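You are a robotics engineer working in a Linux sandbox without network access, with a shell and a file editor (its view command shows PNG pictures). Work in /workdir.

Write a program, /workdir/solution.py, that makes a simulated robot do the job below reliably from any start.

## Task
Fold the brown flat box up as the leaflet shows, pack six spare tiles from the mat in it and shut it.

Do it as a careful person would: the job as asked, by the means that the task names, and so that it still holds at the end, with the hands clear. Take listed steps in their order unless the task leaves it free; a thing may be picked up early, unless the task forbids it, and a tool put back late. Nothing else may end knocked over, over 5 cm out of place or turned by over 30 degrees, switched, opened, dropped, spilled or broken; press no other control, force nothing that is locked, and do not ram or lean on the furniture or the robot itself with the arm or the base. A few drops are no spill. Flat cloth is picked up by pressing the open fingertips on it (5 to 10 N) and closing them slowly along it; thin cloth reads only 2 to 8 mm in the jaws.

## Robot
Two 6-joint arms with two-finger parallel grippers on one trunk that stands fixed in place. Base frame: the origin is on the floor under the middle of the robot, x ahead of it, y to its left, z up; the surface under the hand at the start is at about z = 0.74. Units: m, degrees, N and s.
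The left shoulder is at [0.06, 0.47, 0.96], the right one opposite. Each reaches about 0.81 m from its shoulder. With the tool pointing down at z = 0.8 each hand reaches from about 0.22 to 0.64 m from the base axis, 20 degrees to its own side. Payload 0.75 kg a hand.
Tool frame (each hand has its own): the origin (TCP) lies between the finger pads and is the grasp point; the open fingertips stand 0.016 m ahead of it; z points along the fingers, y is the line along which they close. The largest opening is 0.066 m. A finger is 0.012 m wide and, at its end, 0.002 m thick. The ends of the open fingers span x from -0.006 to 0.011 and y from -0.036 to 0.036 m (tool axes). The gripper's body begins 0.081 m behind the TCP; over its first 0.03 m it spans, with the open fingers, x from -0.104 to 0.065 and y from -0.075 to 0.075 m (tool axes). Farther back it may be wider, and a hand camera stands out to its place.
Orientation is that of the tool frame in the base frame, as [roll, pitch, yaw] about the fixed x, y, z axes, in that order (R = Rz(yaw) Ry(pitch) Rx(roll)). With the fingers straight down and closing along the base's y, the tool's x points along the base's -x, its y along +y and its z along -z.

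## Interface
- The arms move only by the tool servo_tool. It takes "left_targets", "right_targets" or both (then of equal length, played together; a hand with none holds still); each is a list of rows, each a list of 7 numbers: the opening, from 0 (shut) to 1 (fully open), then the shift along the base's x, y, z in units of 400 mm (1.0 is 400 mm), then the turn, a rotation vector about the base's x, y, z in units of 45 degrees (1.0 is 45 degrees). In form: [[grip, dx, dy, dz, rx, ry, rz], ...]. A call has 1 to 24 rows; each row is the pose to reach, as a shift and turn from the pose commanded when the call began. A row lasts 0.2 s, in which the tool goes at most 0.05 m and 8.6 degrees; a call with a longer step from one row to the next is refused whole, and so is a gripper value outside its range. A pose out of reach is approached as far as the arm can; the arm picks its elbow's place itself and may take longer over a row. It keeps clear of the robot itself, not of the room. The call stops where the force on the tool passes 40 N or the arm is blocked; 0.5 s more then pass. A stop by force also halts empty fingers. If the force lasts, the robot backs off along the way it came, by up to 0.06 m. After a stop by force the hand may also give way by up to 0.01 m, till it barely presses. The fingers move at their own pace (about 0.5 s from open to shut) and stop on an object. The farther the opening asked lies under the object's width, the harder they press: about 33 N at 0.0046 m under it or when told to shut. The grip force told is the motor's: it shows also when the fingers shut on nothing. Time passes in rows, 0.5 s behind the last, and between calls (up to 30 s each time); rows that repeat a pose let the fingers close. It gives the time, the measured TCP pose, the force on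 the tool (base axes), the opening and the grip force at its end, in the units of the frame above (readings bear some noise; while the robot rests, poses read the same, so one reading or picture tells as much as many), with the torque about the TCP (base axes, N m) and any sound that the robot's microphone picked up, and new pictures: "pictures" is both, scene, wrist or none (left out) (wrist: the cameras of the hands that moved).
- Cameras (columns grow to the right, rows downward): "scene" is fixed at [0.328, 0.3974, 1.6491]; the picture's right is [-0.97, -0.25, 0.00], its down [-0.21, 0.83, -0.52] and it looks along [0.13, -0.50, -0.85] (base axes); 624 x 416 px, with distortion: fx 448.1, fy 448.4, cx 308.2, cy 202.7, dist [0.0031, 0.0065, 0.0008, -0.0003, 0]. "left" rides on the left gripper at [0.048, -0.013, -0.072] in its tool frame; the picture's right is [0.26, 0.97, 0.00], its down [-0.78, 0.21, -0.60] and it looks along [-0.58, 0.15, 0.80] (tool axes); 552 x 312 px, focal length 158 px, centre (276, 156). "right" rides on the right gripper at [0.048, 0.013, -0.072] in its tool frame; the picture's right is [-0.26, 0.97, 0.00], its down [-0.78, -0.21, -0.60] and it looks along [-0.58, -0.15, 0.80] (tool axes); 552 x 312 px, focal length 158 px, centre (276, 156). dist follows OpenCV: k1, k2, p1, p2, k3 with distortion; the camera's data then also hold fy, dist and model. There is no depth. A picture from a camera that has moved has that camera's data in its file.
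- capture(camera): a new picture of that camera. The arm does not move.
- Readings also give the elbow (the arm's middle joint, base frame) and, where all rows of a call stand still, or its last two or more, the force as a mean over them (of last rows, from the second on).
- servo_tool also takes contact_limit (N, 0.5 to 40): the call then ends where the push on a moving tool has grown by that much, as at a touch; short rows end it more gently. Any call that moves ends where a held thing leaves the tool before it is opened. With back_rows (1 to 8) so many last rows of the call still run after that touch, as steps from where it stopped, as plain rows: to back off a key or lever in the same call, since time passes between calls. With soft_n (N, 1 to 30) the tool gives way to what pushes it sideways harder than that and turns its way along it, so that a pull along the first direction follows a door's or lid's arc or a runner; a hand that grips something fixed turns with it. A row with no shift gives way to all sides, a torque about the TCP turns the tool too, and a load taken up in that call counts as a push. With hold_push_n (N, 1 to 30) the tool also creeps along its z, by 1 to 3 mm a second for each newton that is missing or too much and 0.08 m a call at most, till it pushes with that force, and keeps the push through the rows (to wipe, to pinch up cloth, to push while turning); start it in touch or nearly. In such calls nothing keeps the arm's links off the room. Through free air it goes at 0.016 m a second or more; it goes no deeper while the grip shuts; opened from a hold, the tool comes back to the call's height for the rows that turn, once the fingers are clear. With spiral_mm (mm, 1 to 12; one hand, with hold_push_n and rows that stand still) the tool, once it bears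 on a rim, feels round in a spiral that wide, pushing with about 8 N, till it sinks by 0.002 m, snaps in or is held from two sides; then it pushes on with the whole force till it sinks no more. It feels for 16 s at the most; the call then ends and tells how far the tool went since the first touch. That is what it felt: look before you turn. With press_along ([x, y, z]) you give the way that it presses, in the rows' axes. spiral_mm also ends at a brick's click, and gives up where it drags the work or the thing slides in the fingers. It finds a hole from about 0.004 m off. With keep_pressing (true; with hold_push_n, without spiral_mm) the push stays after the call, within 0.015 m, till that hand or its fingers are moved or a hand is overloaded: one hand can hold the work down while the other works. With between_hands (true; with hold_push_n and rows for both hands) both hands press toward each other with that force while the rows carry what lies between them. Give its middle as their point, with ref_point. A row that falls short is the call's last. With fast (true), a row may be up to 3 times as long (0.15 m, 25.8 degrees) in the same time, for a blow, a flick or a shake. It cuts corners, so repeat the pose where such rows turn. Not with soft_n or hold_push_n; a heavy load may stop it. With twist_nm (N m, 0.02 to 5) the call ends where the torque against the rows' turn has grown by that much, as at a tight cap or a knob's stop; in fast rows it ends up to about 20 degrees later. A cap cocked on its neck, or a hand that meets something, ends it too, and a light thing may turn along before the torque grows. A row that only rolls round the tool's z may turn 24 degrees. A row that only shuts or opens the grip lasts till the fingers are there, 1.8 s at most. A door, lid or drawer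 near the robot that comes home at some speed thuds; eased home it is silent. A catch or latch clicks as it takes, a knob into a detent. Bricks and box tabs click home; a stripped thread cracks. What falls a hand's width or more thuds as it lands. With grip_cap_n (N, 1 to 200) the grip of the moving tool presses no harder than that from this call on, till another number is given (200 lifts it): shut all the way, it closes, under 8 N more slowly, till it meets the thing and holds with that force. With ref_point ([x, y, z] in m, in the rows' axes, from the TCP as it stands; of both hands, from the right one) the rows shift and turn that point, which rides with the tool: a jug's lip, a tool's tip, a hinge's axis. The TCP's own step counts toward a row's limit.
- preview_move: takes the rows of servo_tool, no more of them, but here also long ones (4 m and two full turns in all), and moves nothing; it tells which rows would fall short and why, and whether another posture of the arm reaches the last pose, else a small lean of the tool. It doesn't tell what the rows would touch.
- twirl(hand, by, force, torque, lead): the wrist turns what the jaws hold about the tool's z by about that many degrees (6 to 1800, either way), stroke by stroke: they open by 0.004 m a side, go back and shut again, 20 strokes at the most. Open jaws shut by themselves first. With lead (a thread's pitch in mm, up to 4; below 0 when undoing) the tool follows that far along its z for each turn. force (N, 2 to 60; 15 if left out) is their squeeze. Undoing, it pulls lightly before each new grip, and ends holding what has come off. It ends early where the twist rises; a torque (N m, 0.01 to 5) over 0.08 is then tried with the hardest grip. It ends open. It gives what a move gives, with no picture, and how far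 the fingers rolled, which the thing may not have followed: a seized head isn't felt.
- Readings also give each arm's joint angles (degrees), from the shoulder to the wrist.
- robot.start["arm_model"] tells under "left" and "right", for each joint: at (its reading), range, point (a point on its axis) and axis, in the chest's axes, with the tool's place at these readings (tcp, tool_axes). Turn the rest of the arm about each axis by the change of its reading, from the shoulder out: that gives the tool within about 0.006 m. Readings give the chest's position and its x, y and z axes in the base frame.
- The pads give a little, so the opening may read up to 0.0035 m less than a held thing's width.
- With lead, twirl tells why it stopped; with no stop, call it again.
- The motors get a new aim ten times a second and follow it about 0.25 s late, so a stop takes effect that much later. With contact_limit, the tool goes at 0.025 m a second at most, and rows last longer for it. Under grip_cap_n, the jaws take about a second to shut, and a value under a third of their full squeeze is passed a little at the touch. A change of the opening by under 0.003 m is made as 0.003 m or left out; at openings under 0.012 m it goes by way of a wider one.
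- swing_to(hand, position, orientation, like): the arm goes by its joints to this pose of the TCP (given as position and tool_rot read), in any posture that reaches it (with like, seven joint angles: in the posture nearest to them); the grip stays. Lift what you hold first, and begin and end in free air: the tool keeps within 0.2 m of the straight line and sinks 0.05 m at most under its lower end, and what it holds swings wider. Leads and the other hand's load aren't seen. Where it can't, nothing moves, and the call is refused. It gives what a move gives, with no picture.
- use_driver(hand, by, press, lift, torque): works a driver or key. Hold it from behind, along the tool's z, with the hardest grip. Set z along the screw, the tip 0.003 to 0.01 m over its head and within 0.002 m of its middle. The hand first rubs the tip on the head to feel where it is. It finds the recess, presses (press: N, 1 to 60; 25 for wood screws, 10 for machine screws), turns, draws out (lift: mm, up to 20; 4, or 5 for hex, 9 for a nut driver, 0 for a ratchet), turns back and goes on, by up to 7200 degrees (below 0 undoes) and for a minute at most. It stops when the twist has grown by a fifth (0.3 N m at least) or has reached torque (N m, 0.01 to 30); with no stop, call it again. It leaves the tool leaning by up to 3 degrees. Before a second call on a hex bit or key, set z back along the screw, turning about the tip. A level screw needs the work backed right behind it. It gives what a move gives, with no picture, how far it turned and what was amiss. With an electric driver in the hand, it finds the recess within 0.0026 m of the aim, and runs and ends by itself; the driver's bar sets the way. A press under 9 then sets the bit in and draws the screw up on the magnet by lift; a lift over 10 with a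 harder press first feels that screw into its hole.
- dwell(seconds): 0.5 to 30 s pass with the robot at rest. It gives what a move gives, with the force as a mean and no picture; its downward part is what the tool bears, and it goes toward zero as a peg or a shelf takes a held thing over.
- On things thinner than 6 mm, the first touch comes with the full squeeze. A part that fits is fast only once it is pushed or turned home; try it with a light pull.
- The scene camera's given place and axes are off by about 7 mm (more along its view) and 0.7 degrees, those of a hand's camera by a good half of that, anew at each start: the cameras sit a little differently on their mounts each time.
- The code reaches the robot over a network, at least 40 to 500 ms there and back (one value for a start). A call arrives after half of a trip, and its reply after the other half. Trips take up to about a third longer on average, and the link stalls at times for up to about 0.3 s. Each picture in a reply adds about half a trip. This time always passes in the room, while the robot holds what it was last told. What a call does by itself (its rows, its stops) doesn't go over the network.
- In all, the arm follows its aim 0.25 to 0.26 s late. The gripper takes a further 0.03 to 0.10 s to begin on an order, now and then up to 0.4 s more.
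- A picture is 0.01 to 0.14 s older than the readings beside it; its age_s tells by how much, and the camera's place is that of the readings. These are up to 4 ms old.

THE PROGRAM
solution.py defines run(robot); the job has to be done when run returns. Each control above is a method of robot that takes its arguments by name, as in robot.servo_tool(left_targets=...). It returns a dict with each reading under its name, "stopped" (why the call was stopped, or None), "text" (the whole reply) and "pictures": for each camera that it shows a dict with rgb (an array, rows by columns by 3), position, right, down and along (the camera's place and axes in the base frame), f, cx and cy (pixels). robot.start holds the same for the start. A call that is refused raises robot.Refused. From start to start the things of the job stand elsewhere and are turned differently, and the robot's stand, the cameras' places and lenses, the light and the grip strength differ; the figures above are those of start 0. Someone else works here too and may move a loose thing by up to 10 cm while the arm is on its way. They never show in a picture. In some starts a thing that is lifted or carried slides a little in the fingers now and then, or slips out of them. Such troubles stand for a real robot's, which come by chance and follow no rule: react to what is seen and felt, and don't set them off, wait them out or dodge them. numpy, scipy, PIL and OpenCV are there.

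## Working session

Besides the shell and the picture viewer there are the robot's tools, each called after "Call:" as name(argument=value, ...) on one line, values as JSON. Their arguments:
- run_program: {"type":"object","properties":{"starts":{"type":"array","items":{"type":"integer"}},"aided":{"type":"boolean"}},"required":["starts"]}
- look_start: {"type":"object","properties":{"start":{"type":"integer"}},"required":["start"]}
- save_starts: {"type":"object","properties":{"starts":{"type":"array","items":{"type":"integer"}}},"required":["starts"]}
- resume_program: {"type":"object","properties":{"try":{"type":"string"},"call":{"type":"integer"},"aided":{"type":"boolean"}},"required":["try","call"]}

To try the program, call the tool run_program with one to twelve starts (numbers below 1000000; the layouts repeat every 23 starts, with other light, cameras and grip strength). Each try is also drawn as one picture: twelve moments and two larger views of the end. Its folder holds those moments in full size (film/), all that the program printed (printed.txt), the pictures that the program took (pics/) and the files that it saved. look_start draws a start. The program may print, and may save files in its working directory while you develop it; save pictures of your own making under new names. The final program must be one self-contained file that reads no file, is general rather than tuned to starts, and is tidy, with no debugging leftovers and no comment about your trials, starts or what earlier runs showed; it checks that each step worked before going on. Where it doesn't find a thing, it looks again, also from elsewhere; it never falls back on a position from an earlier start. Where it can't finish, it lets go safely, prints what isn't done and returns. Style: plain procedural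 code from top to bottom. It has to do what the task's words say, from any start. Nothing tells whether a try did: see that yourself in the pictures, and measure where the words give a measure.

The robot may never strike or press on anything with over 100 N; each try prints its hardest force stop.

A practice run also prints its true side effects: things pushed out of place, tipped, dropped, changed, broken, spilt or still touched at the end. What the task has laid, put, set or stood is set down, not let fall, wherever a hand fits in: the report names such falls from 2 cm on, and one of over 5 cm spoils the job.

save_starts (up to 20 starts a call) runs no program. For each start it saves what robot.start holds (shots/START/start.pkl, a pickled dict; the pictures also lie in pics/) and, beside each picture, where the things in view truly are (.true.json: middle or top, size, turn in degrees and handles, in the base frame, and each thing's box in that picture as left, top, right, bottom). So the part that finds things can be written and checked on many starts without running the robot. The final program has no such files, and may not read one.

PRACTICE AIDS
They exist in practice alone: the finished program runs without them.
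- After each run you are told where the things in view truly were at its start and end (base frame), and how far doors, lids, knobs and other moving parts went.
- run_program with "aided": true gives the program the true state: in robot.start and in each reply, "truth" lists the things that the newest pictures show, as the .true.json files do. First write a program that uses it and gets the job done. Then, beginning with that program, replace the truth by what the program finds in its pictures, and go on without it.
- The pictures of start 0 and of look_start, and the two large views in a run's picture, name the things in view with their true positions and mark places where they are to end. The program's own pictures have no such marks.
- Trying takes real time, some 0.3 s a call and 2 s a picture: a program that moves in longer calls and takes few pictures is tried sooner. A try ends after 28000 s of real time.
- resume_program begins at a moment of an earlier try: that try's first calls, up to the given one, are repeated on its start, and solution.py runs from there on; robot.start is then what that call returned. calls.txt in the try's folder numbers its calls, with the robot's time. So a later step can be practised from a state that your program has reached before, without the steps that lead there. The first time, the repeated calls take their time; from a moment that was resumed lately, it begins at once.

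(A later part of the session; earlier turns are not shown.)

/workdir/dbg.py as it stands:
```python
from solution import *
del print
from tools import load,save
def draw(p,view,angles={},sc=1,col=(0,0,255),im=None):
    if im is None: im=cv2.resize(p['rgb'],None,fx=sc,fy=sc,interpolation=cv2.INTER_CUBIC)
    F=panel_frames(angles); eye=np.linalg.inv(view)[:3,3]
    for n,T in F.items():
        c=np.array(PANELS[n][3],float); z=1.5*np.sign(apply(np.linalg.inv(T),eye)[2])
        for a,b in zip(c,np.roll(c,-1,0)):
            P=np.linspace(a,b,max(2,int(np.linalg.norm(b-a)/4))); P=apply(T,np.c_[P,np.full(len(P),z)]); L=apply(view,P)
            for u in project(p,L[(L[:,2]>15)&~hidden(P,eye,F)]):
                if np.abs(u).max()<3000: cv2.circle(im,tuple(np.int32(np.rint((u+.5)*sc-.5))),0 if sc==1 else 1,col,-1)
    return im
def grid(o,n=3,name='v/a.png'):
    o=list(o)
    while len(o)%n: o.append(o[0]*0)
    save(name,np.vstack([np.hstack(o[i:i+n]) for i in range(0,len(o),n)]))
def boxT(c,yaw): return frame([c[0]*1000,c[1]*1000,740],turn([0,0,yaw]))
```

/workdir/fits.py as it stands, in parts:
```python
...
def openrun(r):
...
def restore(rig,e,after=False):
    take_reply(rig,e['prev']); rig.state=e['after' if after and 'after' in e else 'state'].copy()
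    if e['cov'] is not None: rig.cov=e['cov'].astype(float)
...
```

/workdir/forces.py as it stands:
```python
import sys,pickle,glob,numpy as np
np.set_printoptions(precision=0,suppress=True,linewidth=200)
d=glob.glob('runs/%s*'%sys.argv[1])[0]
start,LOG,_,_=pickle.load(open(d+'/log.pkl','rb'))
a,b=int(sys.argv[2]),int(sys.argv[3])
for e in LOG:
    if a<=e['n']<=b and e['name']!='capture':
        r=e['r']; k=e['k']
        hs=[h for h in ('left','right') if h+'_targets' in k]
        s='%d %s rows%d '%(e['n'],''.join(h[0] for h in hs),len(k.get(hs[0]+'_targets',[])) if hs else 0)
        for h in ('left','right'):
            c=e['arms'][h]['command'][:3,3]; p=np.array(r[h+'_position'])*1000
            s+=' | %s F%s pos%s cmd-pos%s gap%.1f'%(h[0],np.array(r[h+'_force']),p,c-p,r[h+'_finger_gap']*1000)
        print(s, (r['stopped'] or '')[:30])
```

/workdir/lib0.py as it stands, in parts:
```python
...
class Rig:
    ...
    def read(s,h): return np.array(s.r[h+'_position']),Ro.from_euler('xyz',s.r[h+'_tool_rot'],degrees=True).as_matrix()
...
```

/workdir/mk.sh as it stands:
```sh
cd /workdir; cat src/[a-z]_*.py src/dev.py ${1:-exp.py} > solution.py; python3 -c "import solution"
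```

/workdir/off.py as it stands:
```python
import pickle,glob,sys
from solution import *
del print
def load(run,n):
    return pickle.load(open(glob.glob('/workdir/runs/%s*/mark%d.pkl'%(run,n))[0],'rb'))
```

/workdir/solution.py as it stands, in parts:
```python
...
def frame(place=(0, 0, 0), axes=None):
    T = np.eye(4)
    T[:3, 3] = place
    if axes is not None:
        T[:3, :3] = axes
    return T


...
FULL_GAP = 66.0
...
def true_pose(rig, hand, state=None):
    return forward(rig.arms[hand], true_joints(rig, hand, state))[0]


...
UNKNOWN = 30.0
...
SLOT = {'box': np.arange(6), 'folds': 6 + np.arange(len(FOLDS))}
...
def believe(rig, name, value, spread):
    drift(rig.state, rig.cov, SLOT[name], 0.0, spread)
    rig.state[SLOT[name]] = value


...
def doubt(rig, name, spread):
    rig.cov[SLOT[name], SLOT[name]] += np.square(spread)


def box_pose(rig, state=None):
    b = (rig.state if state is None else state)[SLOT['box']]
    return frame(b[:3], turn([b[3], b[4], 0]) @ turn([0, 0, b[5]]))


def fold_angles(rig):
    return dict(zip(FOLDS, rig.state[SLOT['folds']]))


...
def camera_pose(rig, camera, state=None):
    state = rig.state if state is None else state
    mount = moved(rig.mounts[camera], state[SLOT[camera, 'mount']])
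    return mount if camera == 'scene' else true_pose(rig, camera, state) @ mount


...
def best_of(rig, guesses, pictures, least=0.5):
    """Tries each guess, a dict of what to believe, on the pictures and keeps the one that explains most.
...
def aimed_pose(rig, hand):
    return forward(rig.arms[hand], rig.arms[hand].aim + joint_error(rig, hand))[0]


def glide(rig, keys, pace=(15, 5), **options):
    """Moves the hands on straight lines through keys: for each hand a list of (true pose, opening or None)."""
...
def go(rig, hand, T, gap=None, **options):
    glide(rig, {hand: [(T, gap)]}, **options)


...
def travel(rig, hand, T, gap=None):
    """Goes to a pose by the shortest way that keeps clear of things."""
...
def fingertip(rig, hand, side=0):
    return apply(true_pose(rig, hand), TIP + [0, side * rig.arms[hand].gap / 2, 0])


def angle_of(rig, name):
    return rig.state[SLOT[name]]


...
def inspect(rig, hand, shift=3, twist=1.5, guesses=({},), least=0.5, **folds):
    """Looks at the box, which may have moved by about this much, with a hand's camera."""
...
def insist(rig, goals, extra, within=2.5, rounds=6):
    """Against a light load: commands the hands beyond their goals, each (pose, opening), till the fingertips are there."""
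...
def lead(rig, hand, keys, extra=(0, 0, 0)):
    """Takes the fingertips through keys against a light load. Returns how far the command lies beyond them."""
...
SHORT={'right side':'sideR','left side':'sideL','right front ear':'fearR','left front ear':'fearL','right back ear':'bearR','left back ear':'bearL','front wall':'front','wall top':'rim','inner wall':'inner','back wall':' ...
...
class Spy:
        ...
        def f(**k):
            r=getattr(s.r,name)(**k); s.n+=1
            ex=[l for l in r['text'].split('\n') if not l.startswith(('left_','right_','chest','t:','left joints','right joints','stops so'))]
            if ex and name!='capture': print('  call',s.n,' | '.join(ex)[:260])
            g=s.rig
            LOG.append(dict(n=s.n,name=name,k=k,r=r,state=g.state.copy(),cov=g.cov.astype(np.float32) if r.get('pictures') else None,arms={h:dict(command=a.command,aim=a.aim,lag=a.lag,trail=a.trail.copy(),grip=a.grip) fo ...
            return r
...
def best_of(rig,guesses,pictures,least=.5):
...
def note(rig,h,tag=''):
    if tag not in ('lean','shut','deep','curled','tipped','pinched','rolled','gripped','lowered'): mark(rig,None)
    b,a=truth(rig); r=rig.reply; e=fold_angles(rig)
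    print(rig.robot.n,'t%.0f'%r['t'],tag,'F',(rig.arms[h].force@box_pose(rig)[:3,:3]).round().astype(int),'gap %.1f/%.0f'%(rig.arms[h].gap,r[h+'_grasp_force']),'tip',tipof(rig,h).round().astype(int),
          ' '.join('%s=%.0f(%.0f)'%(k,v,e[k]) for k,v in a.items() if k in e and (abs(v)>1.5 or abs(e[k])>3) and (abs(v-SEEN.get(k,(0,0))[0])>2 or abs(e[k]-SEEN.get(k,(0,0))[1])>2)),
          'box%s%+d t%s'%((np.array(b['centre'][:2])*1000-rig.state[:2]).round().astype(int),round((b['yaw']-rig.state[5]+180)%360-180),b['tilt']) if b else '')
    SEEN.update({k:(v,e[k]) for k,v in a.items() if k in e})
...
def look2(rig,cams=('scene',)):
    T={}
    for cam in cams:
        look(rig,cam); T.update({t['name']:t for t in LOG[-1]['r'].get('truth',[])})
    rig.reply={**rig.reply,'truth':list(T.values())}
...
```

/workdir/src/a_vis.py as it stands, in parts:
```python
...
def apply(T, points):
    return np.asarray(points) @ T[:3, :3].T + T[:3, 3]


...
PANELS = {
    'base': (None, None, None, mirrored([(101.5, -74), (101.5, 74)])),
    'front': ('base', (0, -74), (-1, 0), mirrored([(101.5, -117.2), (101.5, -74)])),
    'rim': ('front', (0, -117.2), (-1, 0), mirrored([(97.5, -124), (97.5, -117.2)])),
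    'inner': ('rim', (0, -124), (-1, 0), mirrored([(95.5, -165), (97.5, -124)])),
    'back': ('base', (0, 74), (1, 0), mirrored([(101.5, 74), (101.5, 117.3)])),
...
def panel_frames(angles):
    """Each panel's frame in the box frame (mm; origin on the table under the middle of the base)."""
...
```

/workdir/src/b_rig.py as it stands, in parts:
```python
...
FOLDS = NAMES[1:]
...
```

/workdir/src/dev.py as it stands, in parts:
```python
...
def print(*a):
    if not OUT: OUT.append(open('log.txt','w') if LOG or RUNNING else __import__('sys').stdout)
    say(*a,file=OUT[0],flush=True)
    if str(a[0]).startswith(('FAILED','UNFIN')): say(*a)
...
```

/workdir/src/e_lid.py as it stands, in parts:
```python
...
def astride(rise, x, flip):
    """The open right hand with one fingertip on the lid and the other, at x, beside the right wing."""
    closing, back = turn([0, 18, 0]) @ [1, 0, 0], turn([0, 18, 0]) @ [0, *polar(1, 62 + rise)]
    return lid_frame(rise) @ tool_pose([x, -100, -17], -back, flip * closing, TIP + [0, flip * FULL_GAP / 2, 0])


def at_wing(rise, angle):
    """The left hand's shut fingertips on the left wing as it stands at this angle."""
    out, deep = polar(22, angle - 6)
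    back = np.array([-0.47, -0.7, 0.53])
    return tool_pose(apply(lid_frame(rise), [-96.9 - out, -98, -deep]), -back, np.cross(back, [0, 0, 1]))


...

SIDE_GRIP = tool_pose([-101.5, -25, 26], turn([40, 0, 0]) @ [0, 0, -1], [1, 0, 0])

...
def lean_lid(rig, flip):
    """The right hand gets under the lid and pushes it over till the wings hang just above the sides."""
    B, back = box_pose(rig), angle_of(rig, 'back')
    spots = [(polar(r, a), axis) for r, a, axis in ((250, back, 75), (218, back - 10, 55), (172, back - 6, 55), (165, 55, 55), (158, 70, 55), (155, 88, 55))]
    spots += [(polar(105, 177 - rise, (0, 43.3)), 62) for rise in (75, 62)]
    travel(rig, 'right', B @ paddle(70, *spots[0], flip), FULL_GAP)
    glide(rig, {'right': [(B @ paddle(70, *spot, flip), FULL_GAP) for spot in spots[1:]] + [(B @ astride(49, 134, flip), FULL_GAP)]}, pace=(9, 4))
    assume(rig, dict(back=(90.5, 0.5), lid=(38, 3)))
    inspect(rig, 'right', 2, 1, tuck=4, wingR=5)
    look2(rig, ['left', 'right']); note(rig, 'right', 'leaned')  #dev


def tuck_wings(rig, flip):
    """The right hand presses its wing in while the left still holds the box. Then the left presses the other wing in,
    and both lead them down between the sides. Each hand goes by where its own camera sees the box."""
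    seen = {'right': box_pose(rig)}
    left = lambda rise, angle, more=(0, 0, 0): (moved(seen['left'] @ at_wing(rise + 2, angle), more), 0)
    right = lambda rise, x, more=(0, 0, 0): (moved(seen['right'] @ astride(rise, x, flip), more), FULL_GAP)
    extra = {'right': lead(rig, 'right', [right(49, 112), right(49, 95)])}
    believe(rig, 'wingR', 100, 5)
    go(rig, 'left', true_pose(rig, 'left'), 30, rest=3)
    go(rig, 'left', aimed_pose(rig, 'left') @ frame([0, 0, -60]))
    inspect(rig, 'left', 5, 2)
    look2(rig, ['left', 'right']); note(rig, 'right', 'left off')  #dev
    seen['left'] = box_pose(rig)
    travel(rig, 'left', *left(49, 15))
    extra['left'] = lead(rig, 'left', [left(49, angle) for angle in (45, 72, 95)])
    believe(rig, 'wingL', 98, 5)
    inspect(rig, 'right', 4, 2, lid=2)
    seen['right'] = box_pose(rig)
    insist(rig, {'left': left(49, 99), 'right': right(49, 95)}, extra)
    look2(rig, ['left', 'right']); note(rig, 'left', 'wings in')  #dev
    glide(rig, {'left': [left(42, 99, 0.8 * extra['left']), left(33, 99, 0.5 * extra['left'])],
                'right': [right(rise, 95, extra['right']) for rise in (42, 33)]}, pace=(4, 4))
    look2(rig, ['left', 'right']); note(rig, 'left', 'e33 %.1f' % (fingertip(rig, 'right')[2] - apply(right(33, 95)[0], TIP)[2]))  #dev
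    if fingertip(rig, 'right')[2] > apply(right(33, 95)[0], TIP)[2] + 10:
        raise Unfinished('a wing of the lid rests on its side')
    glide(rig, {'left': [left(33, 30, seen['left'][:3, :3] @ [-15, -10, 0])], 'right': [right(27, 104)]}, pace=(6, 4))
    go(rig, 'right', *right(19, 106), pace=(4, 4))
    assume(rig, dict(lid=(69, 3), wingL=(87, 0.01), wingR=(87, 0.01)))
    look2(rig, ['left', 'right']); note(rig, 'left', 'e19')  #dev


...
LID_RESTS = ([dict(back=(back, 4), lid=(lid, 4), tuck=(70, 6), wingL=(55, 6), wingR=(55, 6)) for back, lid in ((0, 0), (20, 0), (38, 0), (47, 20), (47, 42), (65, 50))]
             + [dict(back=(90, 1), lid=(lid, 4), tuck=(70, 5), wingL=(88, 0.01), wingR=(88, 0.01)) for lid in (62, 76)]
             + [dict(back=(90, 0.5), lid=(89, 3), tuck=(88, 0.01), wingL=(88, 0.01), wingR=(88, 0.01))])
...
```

```bash
cd /workdir; cut -c1-170 runs/088*/log.txt | grep -v "   miss" | head -70
```

```text
MARK 818 STEP 13 shutting the lid t1389
828 t1406 moved F [ 1 -1 -3] gap 61.7/0 tip [101  -2  80] sideR=89(89) fearR=90(90) bearR=84(84) rim=90(87) inner=90(93) front=89(90) fearL=90(90) box[-2 -5]+1 t0
838 t1428 held F [ 2 10 16] gap 2.1/33 tip [-104  -27   27] sideL=92(89) box[-7  4]-3 t0
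845 t1440 pinch F [ 2 -1  4] gap 2.3/14 tip [ -1 263  20] tuck=64(70) bearL=82(82) box[-2  1]-2 t0
849 t1447 lifted F [ 0  2 -1] gap 2.3/14 tip [ -3 104 192] tuck=53(70) lid=12(0) bearL=88(82) box[-3  2]-2 t0
852 t1454 rest F [ 1  0 -3] gap 40.3/0 tip [ -4 210 170] tuck=59(63) bearL=83(82) box[-1  1]+0 t0
861 t1472 leaned F [-5  2  0] gap 65.9/0 tip [101   6 118] wingR=38(41) wingL=50(48) box[-2 -1]-1 t0
863 t1475 lean F [6 2 0] gap 65.9/0 tip [ 83   3 113] wingR=49(41) lid=41(37) tuck=59(60) box[-2 -1]-1 t0
866 t1478 lean F [18  1  3] gap 65.9/0 tip [ 66   3 114] wingR=62(41) lid=45(37) box[4 2]+0 t0
   FIX 869 wingR 48 103
871 t1481 left off F [ 6 -1  3] gap 65.9/0 tip [ 51   5 118] wingR=48(103) rim=93(87) box[15 15]-1 t0
878 t1495 lean F [-4  5  1] gap 0.0/25 tip [-112    1  113] wingR=39(103) lid=50(36) bearR=90(84) box[3 8]+3 t0
882 t1498 lean F [ 0 -4  3] gap 0.0/26 tip [-104   -5  106] bearL=90(82) box[-6  2]+5 t0
885 t1501 lean F [-2  6 -2] gap 0.0/25 tip [-96  -6 105]  box[-11   1]+7 t0
   FIX 886 wingL 47 99
   FIX 886 lid 50 35
   FIX 886 wingR 39 104
892 t1506 wings in F [1 1 1] gap 0.0/26 tip [-99  -1 106] wingL=42(99) lid=53(35) box[-9  1]+5 t0
895 t1508 e33 -2.7 F [-1  1  2] gap 0.0/26 tip [-99 -15  82] wingL=14(99) wingR=14(104) lid=70(35) box[-9  1]+5 t0
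899 t1512 e19 F [ 0  2 -4] gap 0.0/26 tip [-133  -18   87] wingL=-3(87) wingR=-4(87) lid=82(69) bearR=94(84) box[-9  1]+5 t0
   FIX 904 tuck 57 68
910 t1529 left on F [-3 -5  1] gap 31.0/0 tip [ -1 -55  81] tuck=56(68) inner=86(93) lid=82(77) box[ -6 -16]+2 t0
917 t1538 backstop F [-3  5 -1] gap 65.9/0 tip [ 1 85 32] back=91(91) tuck=70(68) lid=71(77) box[-10 -15]+1 t0
920 t1539 e20 F [-5 -9  2] gap 31.4/1 tip [ -1 -49  78] tuck=92(68) box[-10 -14]+1 t0
924 t1542 e15 F [-6 -8  2] gap 31.4/1 tip [ -1 -48  67] tuck=99(68) lid=75(77) box[-10 -14]+1 t0
927 t1544 e10 F [-2 -3  3] gap 31.2/2 tip [  0 -49  58] lid=79(77) box[-10 -14]+0 t0
930 t1546 shifted F [2 7 0] gap 46.5/1 tip [  0 -68  55]  box[-12 -12]+0 t0
933 t1550 pressed F [-2 -4 13] gap 46.7/1 tip [ -2 -73  33] tuck=89(68) lid=91(77) box[-13 -12]+0 t0
937 t1554 released F [ 2  5 -1] gap 46.4/0 tip [  0 -96 105] lid=87(77) tuck=91(68) bearR=89(84) box[-13 -12]+0 t0
940 t1557 clear F [ 3  4 -2] gap 46.4/0 tip [  0 -97 105]  box[-13 -12]+0 t0
   FIX 945 tuck 92 69
[(0, 0, 0, 0.51), (0, 20, 0, 0.47), (0, 38, 0, 0.48), (0, 47, 20, 0.51), (0, 47, 42, 0.49), (0, 65, 50, 0.45), (17.5, 91, 70, 0.67), (26.3, 91, 83, 0.75), (23.2, 91, 87, 
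945 t1566 lid seen 91 83 F [-4  0  0] gap 65.9/0 tip [ 66 -77 129] wingR=-12(88) lid=87(83) box[-1 -4]-1 t0
   FIX 952 tuck 92 67
[(0, 0, 0, 0.46), (0, 20, 0, 0.49), (0, 38, 0, 0.43), (0, 47, 20, 0.48), (0, 47, 42, 0.47), (0, 65, 50, 0.48), (12.3, 89, 62, 0.61), (24.5, 89, 81, 0.74), (19.1, 90, 86, 
952 t1586 lid seen 89 81 F [-4 -1 -1] gap 65.9/0 tip [ 72 -71 128] wingR=-6(88) lid=84(81) box[-1 -5]-1 t0
MARK 952 t1586
MARK 957 end
```

```bash
cd /workdir && python3 fits.py 088_start47 861 863 866 871; python3 forces.py 088_start47 853 872
```

```text
853 r rows19  | l F[ 2. -4. 16.] pos[410. -72. 774.] cmd-pos[ -8.  19. -44.] gap2.1 | r F[-1.  0.  0.] pos[ 445. -473.  868.] cmd-pos[-0. -4. -5.] gap65.9 
854 r rows1  | l F[ 2. -4. 17.] pos[410. -72. 774.] cmd-pos[ -8.  19. -44.] gap2.1 | r F[-4.  1.  0.] pos[ 448. -474.  869.] cmd-pos[ 3. -4. -3.] gap65.9 
855 r rows1  | l F[ 2. -3. 16.] pos[410. -72. 774.] cmd-pos[ -8.  19. -44.] gap2.1 | r F[-0.  0.  2.] pos[ 448. -474.  869.] cmd-pos[ 1. -4. -4.] gap65.9 
856 r rows22  | l F[ 2. -3. 17.] pos[410. -72. 774.] cmd-pos[ -8.  18. -44.] gap2.1 | r F[ 5. -0. -2.] pos[ 379. -384.  873.] cmd-pos[-1. -1.  6.] gap65.9 
857 r rows22  | l F[ 3. -4. 16.] pos[410. -72. 774.] cmd-pos[ -8.  18. -44.] gap2.1 | r F[3. 1. 0.] pos[ 282. -258.  883.] cmd-pos[-2. -0. -0.] gap65.9 
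858 r rows3  | l F[ 2. -4. 16.] pos[410. -72. 774.] cmd-pos[ -8.  18. -44.] gap2.1 | r F[5. 1. 0.] pos[ 270. -245.  870.] cmd-pos[-3. -1. -2.] gap65.9 
862 r rows5  | l F[ 2. -3. 17.] pos[410. -72. 774.] cmd-pos[ -8.  18. -44.] gap2.1 | r F[-4. -5.  0.] pos[ 283. -231.  865.] cmd-pos[ 1.  1. -3.] gap65.9 
864 r rows4  | l F[ 1. -1. 17.] pos[410. -71. 774.] cmd-pos[ -9.  18. -44.] gap2.1 | r F[-11. -12.   5.] pos[ 290. -223.  864.] cmd-pos[ 8.  3. -1.] gap65.9 
865 r rows2  | l F[ 1.  2. 18.] pos[414. -68. 774.] cmd-pos[-12.  15. -44.] gap2.1 | r F[-13. -12.   3.] pos[ 297. -221.  865.] cmd-pos[11.  3.  1.] gap65.9 
867 l rows5  | l F[ 2. -3. -2.] pos[416. -64. 772.] cmd-pos[-1. -2.  8.] gap30.0 | r F[-4. -4.  2.] pos[ 303. -218.  869.] cmd-pos[ 5. -0. -2.] gap65.9 
868 l rows4  | l F[ 3. -5. -2.] pos[386. -36. 813.] cmd-pos[ 0. -2. 11.] gap30.0 | r F[-5. -3.  3.] pos[ 304. -218.  869.] cmd-pos[ 4. -0. -2.] gap65.9 
872 l rows22  | l F[-4.  4.  0.] pos[422. -63. 915.] cmd-pos[ 1.  2. -7.] gap0.0 | r F[-3. -2.  1.] pos[ 305. -217.  869.] cmd-pos[ 3. -1. -3.] gap65.9 
```

View /workdir/v/a.png

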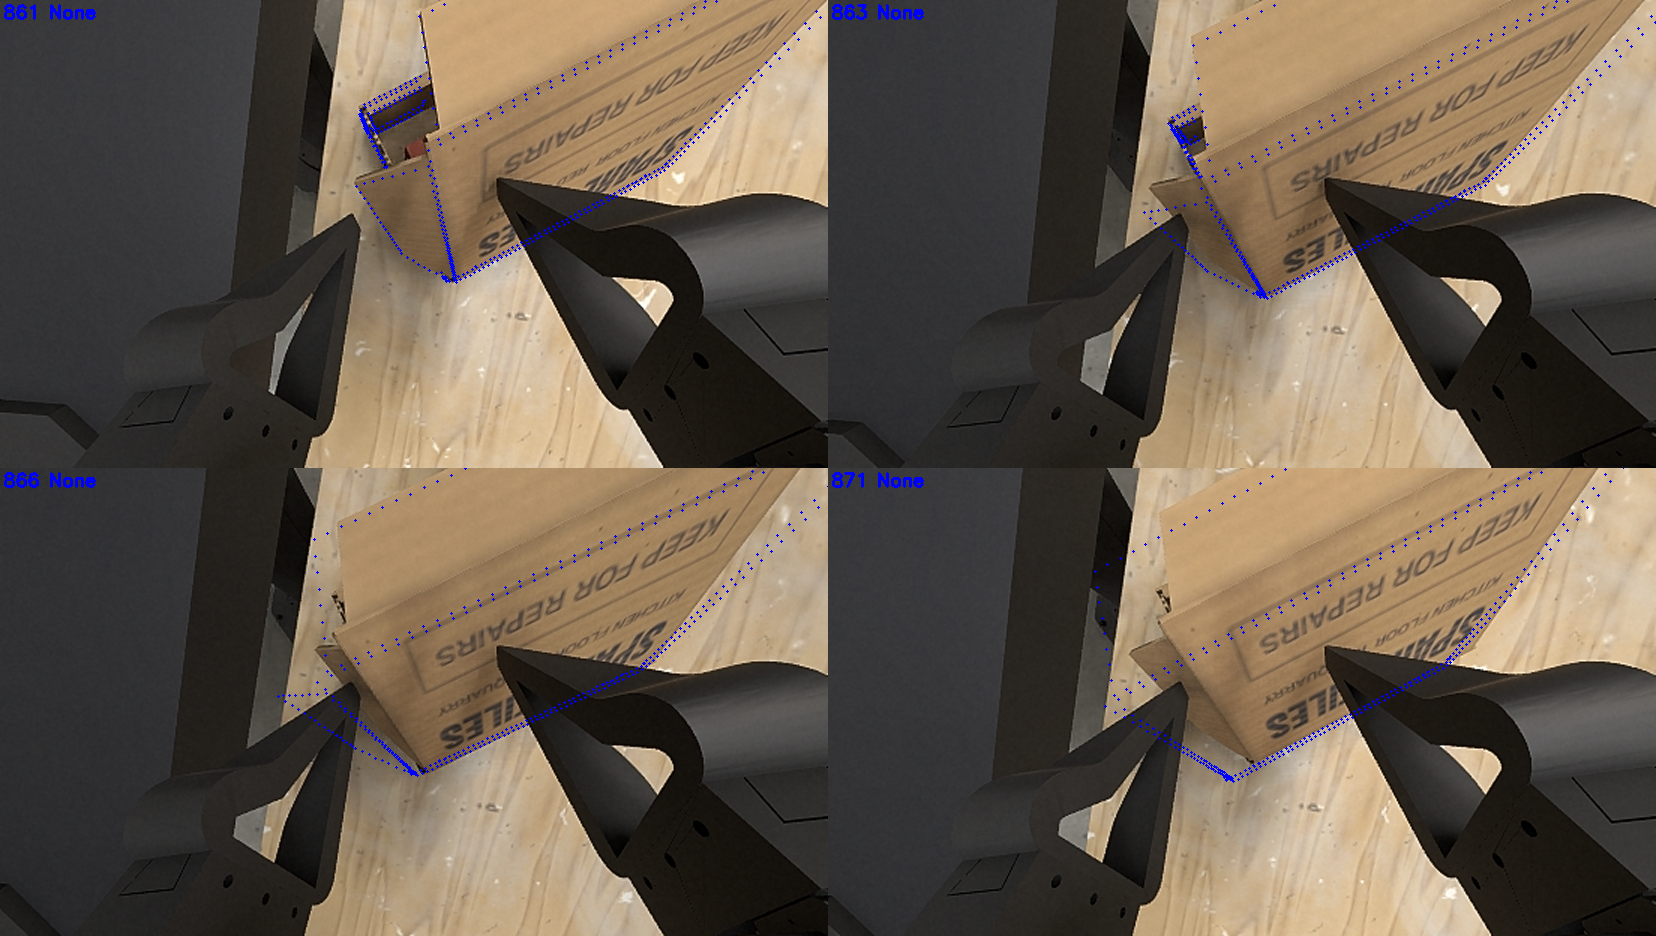

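```bash
cd /workdir && sed -n 1,75p src/a_vis.py; cat > t2.py <<'E'
from off import *
for lid in (20,25,30,35,38,41,44,47,50):
    out=[]
    for w in range(30,100,5):
        F=panel_frames({**{n:0 for n in FOLDS},'sideR':90,'back':90,'lid':lid,'wingR':w})
        c=np.array(PANELS['wingR'][3],float); P=np.vstack([np.linspace(a,b,200) for a,b in zip(c,np.roll(c,-1,0))])
        P=np.vstack([apply(F['wingR'],np.c_[P,np.full(len(P),z)]) for z in (-1.5,0,1.5)])
        S=apply(F['sideR'],np.pad(PANELS['sideR'][3],((0,0),(0,1)))); top=S[:,2].max()
        m=(np.abs(P[:,0]-S[0,0])<1.6)&(np.abs(P[:,1])<70.7)
        out.append(P[m,2].min()-top if m.any() else 99)
    print(lid,np.round(out,1))
print(S)
E
python3 t2.py
```

```text
import cv2
import numpy as np
from scipy.ndimage import gaussian_filter1d
from scipy.spatial.transform import Rotation

MM = 0.001
THICK = 3.0


def turn(vector):
    return Rotation.from_rotvec(np.radians(vector)).as_matrix()


def frame(place=(0, 0, 0), axes=None):
    T = np.eye(4)
    T[:3, 3] = place
    if axes is not None:
        T[:3, :3] = axes
    return T


def apply(T, points):
    return np.asarray(points) @ T[:3, :3].T + T[:3, 3]


def mirrored(half):
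    return half + [(-x, y) for x, y in half[::-1]]


# name: parent, hinge point, hinge axis, outline (mm, on the flat blank)
PANELS = {
    'base': (None, None, None, mirrored([(101.5, -74), (101.5, 74)])),
    'front': ('base', (0, -74), (-1, 0), mirrored([(101.5, -117.2), (101.5, -74)])),
    'rim': ('front', (0, -117.2), (-1, 0), mirrored([(97.5, -124), (97.5, -117.2)])),
    'inner': ('rim', (0, -124), (-1, 0), mirrored([(95.5, -165), (97.5, -124)])),
    'back': ('base', (0, 74), (1, 0), mirrored([(101.5, 74), (101.5, 117.3)])),
    'lid': ('back', (0, 117.3), (1, 0), mirrored([(96.9, 117.3), (96.9, 255.3)])),
    'tuck': ('lid', (0, 255.3), (1, 0), mirrored([(93, 255.3), (81, 289.5)])),
}
for _s, _n in ((1, 'R'), (-1, 'L')):
    for _k, _p, _at, _ax, _o in (
            ('side', 'base', (101.5, 0), (0, -_s), [(101.5, -70.7), (145, -70.7), (145, 70.7), (101.5, 70.7)]),
            ('fear', 'side' + _n, (124, -70.7), (-1, 0), [(104.7, -125), (133, -125), (142, -107), (142, -70.7), (104.7, -70.7)]),
            ('bear', 'side' + _n, (124, 70.7), (1, 0), [(105, 70.7), (143.5, 70.7), (143.5, 101), (133, 120.5), (105, 120.5)]),
            ('wing', 'lid', (96.9, 186), (0, -_s), [(96.9, 123), (105, 126.5), (115, 137), (124.5, 152), (130, 163), (130, 235), (96.9, 249)])):
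        PANELS[_k + _n] = (_p, (_s * _at[0], _at[1]), _ax, [(_s * x, y) for x, y in _o][::_s])
NAMES = list(PANELS)


def panel_frames(angles):
    """Each panel's frame in the box frame (mm; origin on the table under the middle of the base)."""
    out = {}
    for name, (parent, at, axis, _) in PANELS.items():
        if parent is None:
            out[name] = frame((0, 0, THICK / 2))
        else:
            R = turn(np.array([*axis, 0.0]) * angles.get(name, 0.0))
            out[name] = out[parent] @ frame(np.array([*at, 0]) - R @ [*at, 0], R)
    return out


def on_hinge(name, point):
    parent, at, axis, outline = PANELS[name]
    if parent is None:
        return False
    along = np.array(outline) @ axis
    off = (np.array(outline) - at) @ (axis[1], -axis[0])
    span = along[np.abs(off) < 0.1]
    return abs((point - at) @ (axis[1], -axis[0])) < 0.1 and span.min() <= point @ axis <= span.max()


def build_pieces(length=14.0):
    rows = []
    for index, (name, (parent, at, axis, outline)) in enumerate(PANELS.items()):
        corners = np.array(outline, float)
20 [ 5.7  5.7  5.7  5.7  5.8  5.8  5.8  5.7  5.7  5.7  6.3 11.7 99.  99. ]
25 [ 5.2  5.2  5.1  5.1  5.   4.9  5.1  5.   5.1  5.   5.3  9.7 99.  99. ]
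30 [ 4.6  4.5  4.4  4.3  4.2  4.   4.1  4.1  4.2  4.   4.2  7.6 99.  99. ]
35 [ 4.   3.9  3.7  3.4  3.2  3.   3.1  3.1  3.2  3.1  3.1  5.4 99.  99. ]
38 [ 3.6  3.4  3.1  2.9  2.6  2.4  2.4  2.5  2.5  2.5  2.5  4.1 99.  99. ]
41 [ 3.2  2.9  2.6  2.3  2.   1.8  1.8  1.9  1.9  1.9  1.8  2.8 99.  99. ]
44 [ 2.7  2.3  2.   1.7  1.4  1.2  1.1  1.2  1.2  1.3  1.1  1.5 99.  99. ]
47 [ 2.2  1.8  1.4  1.1  0.8  0.6  0.4  0.4  0.3  0.2  0.2  0.1 99.  99. ]
50 [ 1.6  1.2  0.8  0.5  0.2 -0.  -0.2 -0.6 -1.  -1.2 -1.2 -1.2 99.  99. ]
[[101.5 -70.7   1.5]
 [101.5 -70.7  45. ]
 [101.5  70.7  45. ]
 [101.5  70.7   1.5]]
```

```bash
cd /workdir && cat > tr.py <<'E'
import pickle,sys,glob
from solution import SHORT
d=glob.glob('runs/%s*'%sys.argv[1])[0]; st,L,_,_=pickle.load(open(d+'/log.pkl','rb'))
for e in L:
    if int(sys.argv[2])<=e['n']<=int(sys.argv[3]) and e['r'].get('pictures'):
        T={SHORT.get(t['name'].replace('brown flat box','').strip()):t['now'] for t in e['r'].get('truth',[]) if 'now' in t}
        print(e['n'],list(e['r']['pictures'])[0][0],' '.join('%s=%.0f'%(k,T[k]) for k in (sys.argv[4:] or ['back','lid','wingR','wingL','tuck','sideR','sideL']) if k in T),end=' | ')
print()
E
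python3 tr.py 088 859 900; python3 tr.py 087_start47 856 873;python3 tr.py 087_start47 917 933; python3 tr.py 087_start28 994 1014;  python3 tr.py 087_start53 988 1010
```

```text
859 r wingR=38 wingL=50 sideR=89 sideL=90 | 860 l wingR=38 wingL=50 sideR=89 sideL=90 | 861 r wingR=38 wingL=50 sideR=89 sideL=90 | 863 r lid=41 wingR=49 wingL=50 tuck=59 sideR=89 sideL=90 | 866 r lid=45 wingR=62 wingL=50 tuck=59 sideR=90 sideL=90 | 869 l lid=44 wingR=48 wingL=50 tuck=59 sideL=90 | 870 l lid=44 wingR=48 wingL=50 tuck=59 sideL=90 | 871 r lid=44 wingR=48 wingL=50 tuck=59 sideL=90 | 878 r lid=50 wingR=39 wingL=48 tuck=59 sideR=90 sideL=89 | 882 r lid=50 wingR=39 wingL=46 tuck=59 sideR=90 sideL=89 | 885 r lid=50 wingR=39 wingL=47 tuck=59 sideR=90 sideL=89 | 886 r lid=50 wingR=39 wingL=47 tuck=59 sideR=90 sideL=89 | 891 l lid=53 wingR=39 wingL=42 tuck=59 sideR=90 sideL=89 | 892 r lid=53 wingR=39 wingL=42 tuck=59 sideR=90 sideL=89 | 894 l lid=69 wingR=15 wingL=14 tuck=59 sideR=89 sideL=89 | 895 r lid=70 wingR=14 wingL=14 tuck=59 sideR=89 sideL=89 | 898 l lid=82 wingR=-4 wingL=-3 tuck=59 sideR=89 sideL=89 | 899 r lid=82 wingR=-4 wingL=-3 tuck=59 sideR=89 sideL=89 | 
856 l lid=37 wingR=39 wingL=50 tuck=59 sideR=89 sideL=90 | 857 l lid=37 wingR=39 wingL=50 tuck=59 sideR=89 sideL=90 | 858 r lid=37 wingR=39 wingL=50 tuck=59 sideR=89 sideL=90 | 868 l lid=38 wingR=76 wingL=125 tuck=55 sideR=89 sideL=90 | 869 r lid=38 wingR=76 wingL=125 tuck=55 sideR=89 sideL=90 | 871 l lid=44 wingR=78 wingL=118 tuck=60 sideR=89 sideL=90 | 872 r lid=44 wingR=78 wingL=118 tuck=60 sideR=89 sideL=90 | 
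917 l lid=40 wingR=45 wingL=70 tuck=61 sideR=90 sideL=90 | 918 l lid=40 wingR=45 wingL=70 tuck=61 sideR=90 sideL=90 | 919 r lid=40 wingR=45 wingL=70 tuck=61 sideR=90 sideL=90 | 928 l lid=40 wingR=77 wingL=122 tuck=56 sideR=90 sideL=90 | 929 r lid=40 wingR=77 wingL=122 tuck=56 sideR=90 sideL=90 | 931 l lid=44 wingR=78 wingL=117 tuck=64 sideR=89 sideL=90 | 932 r lid=44 wingR=78 wingL=117 tuck=64 sideR=89 sideL=90 | 
994 l lid=36 wingR=58 wingL=51 tuck=60 sideR=90 sideL=90 | 995 l lid=36 wingR=58 wingL=51 tuck=60 sideR=90 sideL=90 | 996 r lid=36 wingR=58 wingL=51 tuck=60 sideR=90 sideL=90 | 1006 l lid=38 wingR=107 wingL=100 tuck=60 sideR=90 sideL=90 | 1007 r lid=38 wingR=107 wingL=101 tuck=60 sideR=90 sideL=90 | 1009 l lid=52 wingR=108 wingL=112 tuck=60 sideR=90 sideL=90 | 1010 r lid=53 wingR=108 wingL=112 tuck=60 sideR=90 sideL=90 | 1013 l lid=68 wingR=87 wingL=87 tuck=60 sideR=90 sideL=90 | 1014 r lid=68 wingR=87 wingL=87 tuck=60 sideR=90 sideL=90 | 
988 l lid=39 wingR=59 wingL=45 sideR=89 sideL=90 | 989 l lid=39 wingR=59 wingL=45 sideR=89 sideL=90 | 990 r lid=39 wingR=59 wingL=45 sideR=89 sideL=90 | 1002 l lid=40 wingR=90 wingL=100 tuck=61 sideR=89 sideL=90 | 1003 r lid=40 wingR=90 wingL=100 tuck=61 sideR=89 sideL=90 | 1005 l lid=55 wingR=89 wingL=91 tuck=61 sideR=89 sideL=90 | 1006 r lid=55 wingR=89 wingL=91 tuck=61 sideR=89 sideL=90 | 1009 l lid=69 wingR=87 wingL=87 tuck=61 sideR=89 sideL=90 | 1010 r lid=69 wingR=87 wingL=87 tuck=61 sideR=89 sideL=90 | 
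```

```bash
cd /workdir && cat > t1.py <<'E'
from fits import *
import solution
o=[]
def wing_at(rig,hand,side):
    x,_,z=apply(np.linalg.inv(box_pose(rig)@panel_frames(fold_angles(rig))['lid']),fingertip(rig,hand,side)); return round(np.degrees(np.arctan2(z,abs(x)-98.9))),round(z)
for run,ns in (('087_start47',(868,869,928,929,988,989)),('087_start28',(1006,1007)),('087_start53',(1002,1003)),('088_start47',(866,871,891,892))):
    rig,L=openrun(run); rig.robot=None
    for e in L:
        if e['n'] in ns:
          (cam,p),=e['r']['pictures'].items()
          T={solution.SHORT.get(t['name'].replace('brown flat box','').strip()):round(t['now']) for t in e['r'].get('truth',[]) if 'now' in t}
          out=[]
          for mode in (0,1):
            restore(rig,e); 
            b=wing_at(rig,cam,1 if cam=='right' else 0),wing_at(rig,cam,-1)
            doubt(rig,'box',[5,5,0,0,0,2.5]); believe(rig,'lid',40,4); doubt(rig,'tuck',4)
            w='wing'+cam[0].upper()
            believe(rig,'wingL',90,UNKNOWN); believe(rig,'wingR',90,UNKNOWN)
            t=best_of(rig,[{}] if mode==0 else [{w:(a,7)} for a in (45,60,75,100)],{cam:p})
            out.append((rig.fit and (rig.fit[0],round(rig.fit[1],2)) if mode==0 else [(round(m),round(s[SLOT[w]])) for m,s,_ in t],'lid',round(angle_of(rig,'lid')),wing_at(rig,cam,-1)))
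          print(run,e['n'],cam,'true',T['lid'],T[w],'before',b[1],*out)
          im=draw(p,np.linalg.inv(camera_pose(rig,cam))@box_pose(rig),fold_angles(rig),1); o.append(im)
grid(o[:12],3)
E
python3 t1.py
```

```text
087_start47 868 left true 38 125 before (99, 24) ((41, 0.73), 'lid', 40, (108, 28)) ([(20, 45), (20, 67), (21, 71), (21, 115)], 'lid', 41, (110, 22))
087_start47 869 right true 38 76 before (102, 21) ((17, 0.78), 'lid', 38, (80, 18)) ([(15, 47), (11, 55), (9, 78), (12, 102)], 'lid', 36, (78, 18))
087_start47 928 left true 40 122 before (102, 20) ((43, 0.75), 'lid', 39, (105, 29)) ([(20, 47), (19, 74), (22, 69), (24, 111)], 'lid', 41, (108, 23))
087_start47 929 right true 40 77 before (103, 17) ((28, 0.73), 'lid', 37, (80, 18)) ([(13, 46), (15, 60), (14, 78), (12, 102)], 'lid', 37, (80, 18))
087_start47 988 left true 41 118 before (98, 22) ((40, 0.7), 'lid', 40, (100, 27)) ([(16, 43), (17, 68), (17, 68), (23, 108)], 'lid', 40, (103, 22))
087_start47 989 right true 41 79 before (97, 17) ((22, 0.78), 'lid', 38, (82, 18)) ([(13, 45), (14, 60), (12, 77), (14, 102)], 'lid', 38, (88, 17))
087_start28 1006 left true 38 100 before (94, 25) ((43, 0.69), 'lid', 42, (81, 16)) ([(16, 55), (17, 57), (18, 67), (18, 95)], 'lid', 42, (83, 15))
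087_start28 1007 right true 38 107 before (98, 20) ((11, 0.84), 'lid', 40, (99, 17)) ([(7, 45), (8, 75), (9, 100)], 'lid', 35, (113, 19))
087_start53 1002 left true 40 100 before (100, 21) ((35, 0.74), 'lid', 41, (76, 28)) ([(19, 56), (17, 61), (20, 62), (19, 92)], 'lid', 39, (84, 33))
087_start53 1003 right true 40 90 before (95, 21) ((13, 0.68), 'lid', 38, (98, 17)) ([(8, 45), (5, 60), (6, 75), (9, 100)], 'lid', 39, (101, 15))
088_start47 866 right true 45 62 before (93, 23) ((24, 0.8), 'lid', 42, (69, 16)) ([(12, 46), (14, 59), (12, 75), (13, 102)], 'lid', 42, (71, 16))
088_start47 871 right true 44 48 before (127, 21) ((18, 0.75), 'lid', 40, (142, 11)) ([(6, 49), (8, 60), (9, 75), (9, 100)], 'lid', 40, (117, 12))
088_start47 891 left true 53 42 before (90, 25) ((17, 0.78), 'lid', 40, (98, 16)) ([(8, 52), (8, 60), (8, 66), (7, 104)], 'lid', 42, (94, 12))
088_start47 892 right true 53 39 before (97, 28) ((12, 0.8), 'lid', 36, (103, 28)) ([(8, 44), (6, 59), (8, 75), (9, 100)], 'lid', 37, (98, 25))
```

View /workdir/v/a.png

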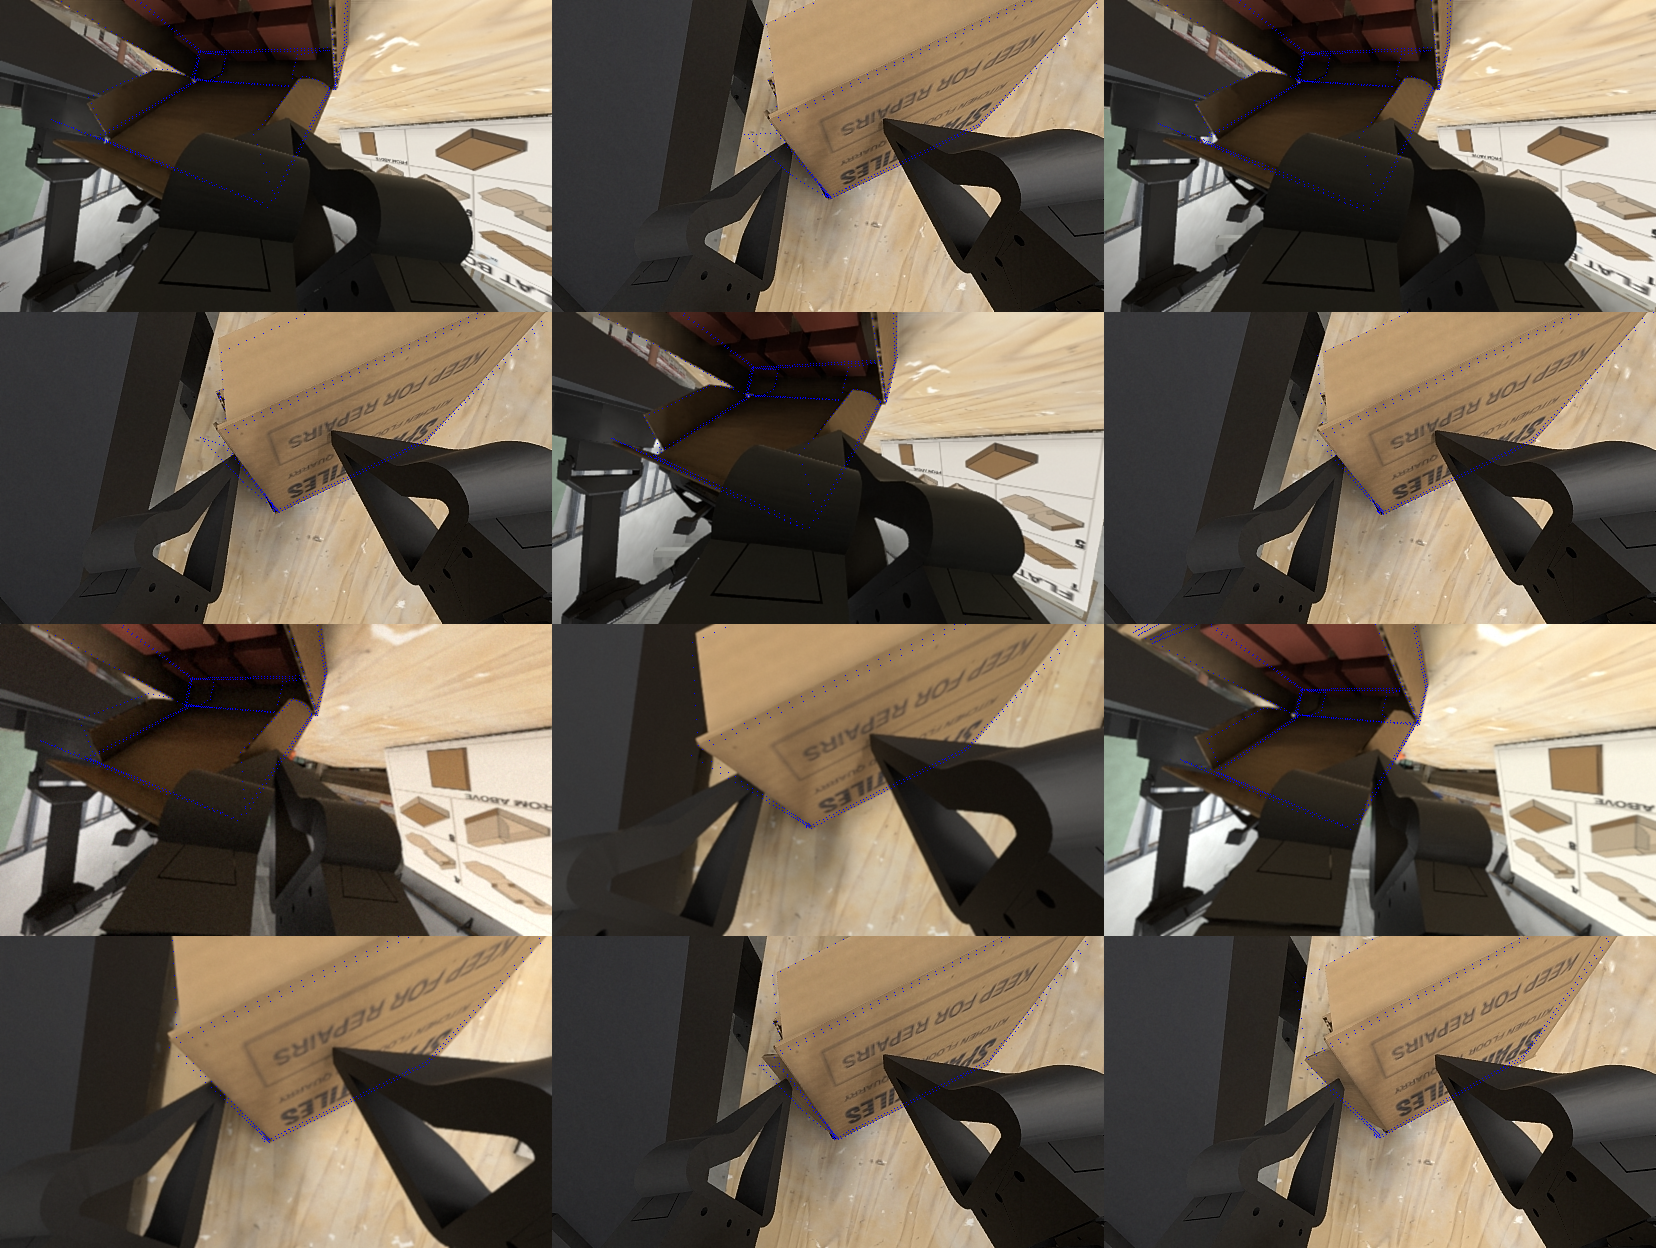

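```bash
cd /workdir && python3 - <<'E'
p='src/e_lid.py'; s=open(p).read()
s=s.replace("for rise in (75, 62)]","for rise in (77, 67)]").replace("[(B @ astride(49, 134, flip), FULL_GAP)]}","[(B @ astride(AJAR, 134, flip), FULL_GAP)]}")
s=s.replace("dict(back=(90.5, 0.5), lid=(38, 3))","dict(back=(90, 1.5), lid=(88 - AJAR, 3))")
s=s.replace("SIDE_GRIP =","AJAR = 57\nSIDE_GRIP =")
a=s.index("    extra = {'right': lead(rig, 'right'"); b=s.index("    look2(rig, ['left', 'right']); note(rig, 'left', 'e33")
s=s[:a]+'''    extra = {'right': lead(rig, 'right', [right(AJAR, 112), right(AJAR, 97)])}
    insist(rig, {'right': right(AJAR, 95)}, extra, 2, 2)
    look2(rig, ['left', 'right']); note(rig, 'right', 'right in')  #dev
    believe(rig, 'wingR', 100, 5)
    go(rig, 'left', true_pose(rig, 'left'), 30, rest=3)
    go(rig, 'left', aimed_pose(rig, 'left') @ frame([0, 0, -60]))
    inspect(rig, 'left', 5, 2)
    look2(rig, ['left', 'right']); note(rig, 'right', 'left off')  #dev
    travel(rig, 'left', box_pose(rig) @ at_wing(AJAR + 2, 15), 0)
    inspect(rig, 'left', 2, 1, wingL=4)
    seen['left'] = box_pose(rig)
    extra['left'] = lead(rig, 'left', [left(AJAR, angle) for angle in (45, 68, 85)])
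    insist(rig, {'left': left(AJAR, 89)}, extra, 2, 2)
    look2(rig, ['left', 'right']); note(rig, 'left', 'wings in')  #dev
    for rise in (48, 40):
        insist(rig, {'left': left(rise, 89), 'right': right(rise, 95)}, extra, 3, 2)
        look2(rig, ['left', 'right']); note(rig, 'left', 'e%d' % rise)  #dev
    glide(rig, {'left': [left(33, 89, extra['left'])], 'right': [right(33, 95, extra['right'])]}, pace=(4, 4))
'''+s[b:]
s=s.replace("    believe(rig, 'wingL', 98, 5)\n","")
open(p,'w').write(s)
E
sh mk.sh; cat > t1.py <<'E'
from fits import *
import solution
o=[]
SP=[{}]+[{'wingL':(a,6) if l else (87,.01),'wingR':(a,6) if r else (87,.01)} for l,r in((1,0),(0,1),(1,1)) for a in (0,25)]
for run,ns in (('087_start28',(1015,1022)),('087_start53',(1011,1020)),('088_start47',(900,911)),('087_start28',(1058,1090)),('087_start53',(1052,1090)),('088_start47',(941,960))):
    rig,L=openrun(run); rig.robot=None
    for e in L:
        if ns[0]<=e['n']<=ns[1] and e.get('fit'):
            (cam,p),=e['r']['pictures'].items()
            restore(rig,e); final=cam=='right'
            base=LID_RESTS[-1] if final else {}
            t=best_of(rig,[{**base,**g} for g in SP],{cam:p})
            print(run,e['n'],cam,[(round(m),f and round(f[1],2),round(s[SLOT['wingL']]),round(s[SLOT['wingR']]),round(s[SLOT['lid']])) for m,s,f in solution.DEBUG])
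            im=draw(p,np.linalg.inv(camera_pose(rig,cam))@box_pose(rig),fold_angles(rig),1); o.append(im)
grid(o[:12],3)
E
python3 t1.py
```

```text
087_start28 1017 left [(17, 0.74, 87, 87, 69), (16, 0.67, 3, 87, 70), (14, 0.76, 25, 87, 69), (17, 0.74, 87, 0, 69), (17, 0.74, 87, 25, 69), (17, 0.65, -3, 0, 70), (14, 0.77, 25, 25, 69)]
087_start53 1014 left [(19, 0.79, 87, 87, 69), (18, 0.68, 4, 87, 69), (16, 0.79, 29, 87, 69), (19, 0.78, 87, 0, 69), (19, 0.78, 87, 25, 69), (18, 0.68, 2, 0, 70), (16, 0.78, 26, 25, 69)]
088_start47 904 left [(15, 0.66, 87, 87, 77), (19, 0.67, -4, 87, 79), (17, 0.72, 26, 87, 77), (16, 0.67, 87, 0, 77), (16, 0.67, 87, 25, 77), (19, 0.66, -4, 0, 80), (17, 0.7, 26, 25, 77)]
087_start28 1062 right [(20, 0.71, 88, 88, 86), (24, 0.71, 14, 87, 89), (18, 0.71, 25, 87, 87), (21, 0.7, 87, 4, 87), (22, 0.73, 87, 30, 87), (27, 0.71, 13, 3, 89), (20, 0.71, 25, 33, 87)]
087_start28 1068 right [(20, 0.66, 88, 88, 87), (24, 0.7, 7, 87, 88), (15, 0.65, 25, 87, 86), (23, 0.74, 87, 1, 86), (25, 0.73, 87, 28, 87), (25, 0.7, 11, 1, 89), (20, 0.7, 25, 29, 87)]
087_start53 1056 right [(24, 0.76, 88, 88, 86), (24, 0.69, 8, 87, 89), (19, 0.72, 25, 87, 86), (21, 0.73, 87, -1, 85), (24, 0.73, 87, 32, 87), (26, 0.66, 5, 3, 89), (19, 0.69, 25, 32, 86)]
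087_start53 1062 right [(24, 0.76, 88, 88, 87), (25, 0.7, 2, 87, 89), (19, 0.73, 25, 87, 86), (24, 0.72, 87, 3, 87), (26, 0.74, 87, 31, 87), (23, 0.65, 4, 4, 89), (20, 0.7, 25, 27, 91)]
088_start47 945 right [(27, 0.72, 88, 88, 87), (33, 0.78, -13, 87, 85), (22, 0.69, 25, 87, 91), (34, 0.74, 87, -7, 89), (21, 0.59, 87, 27, 94), (38, 0.8, -12, -8, 84), (22, 0.63, 25, 25, 91)]
088_start47 952 right [(22, 0.69, 88, 88, 86), (28, 0.74, -8, 87, 85), (21, 0.67, 25, 87, 88), (32, 0.79, 87, -7, 80), (28, 0.7, 87, 23, 81), (30, 0.73, -7, -11, 84), (24, 0.7, 25, 14, 85)]
```

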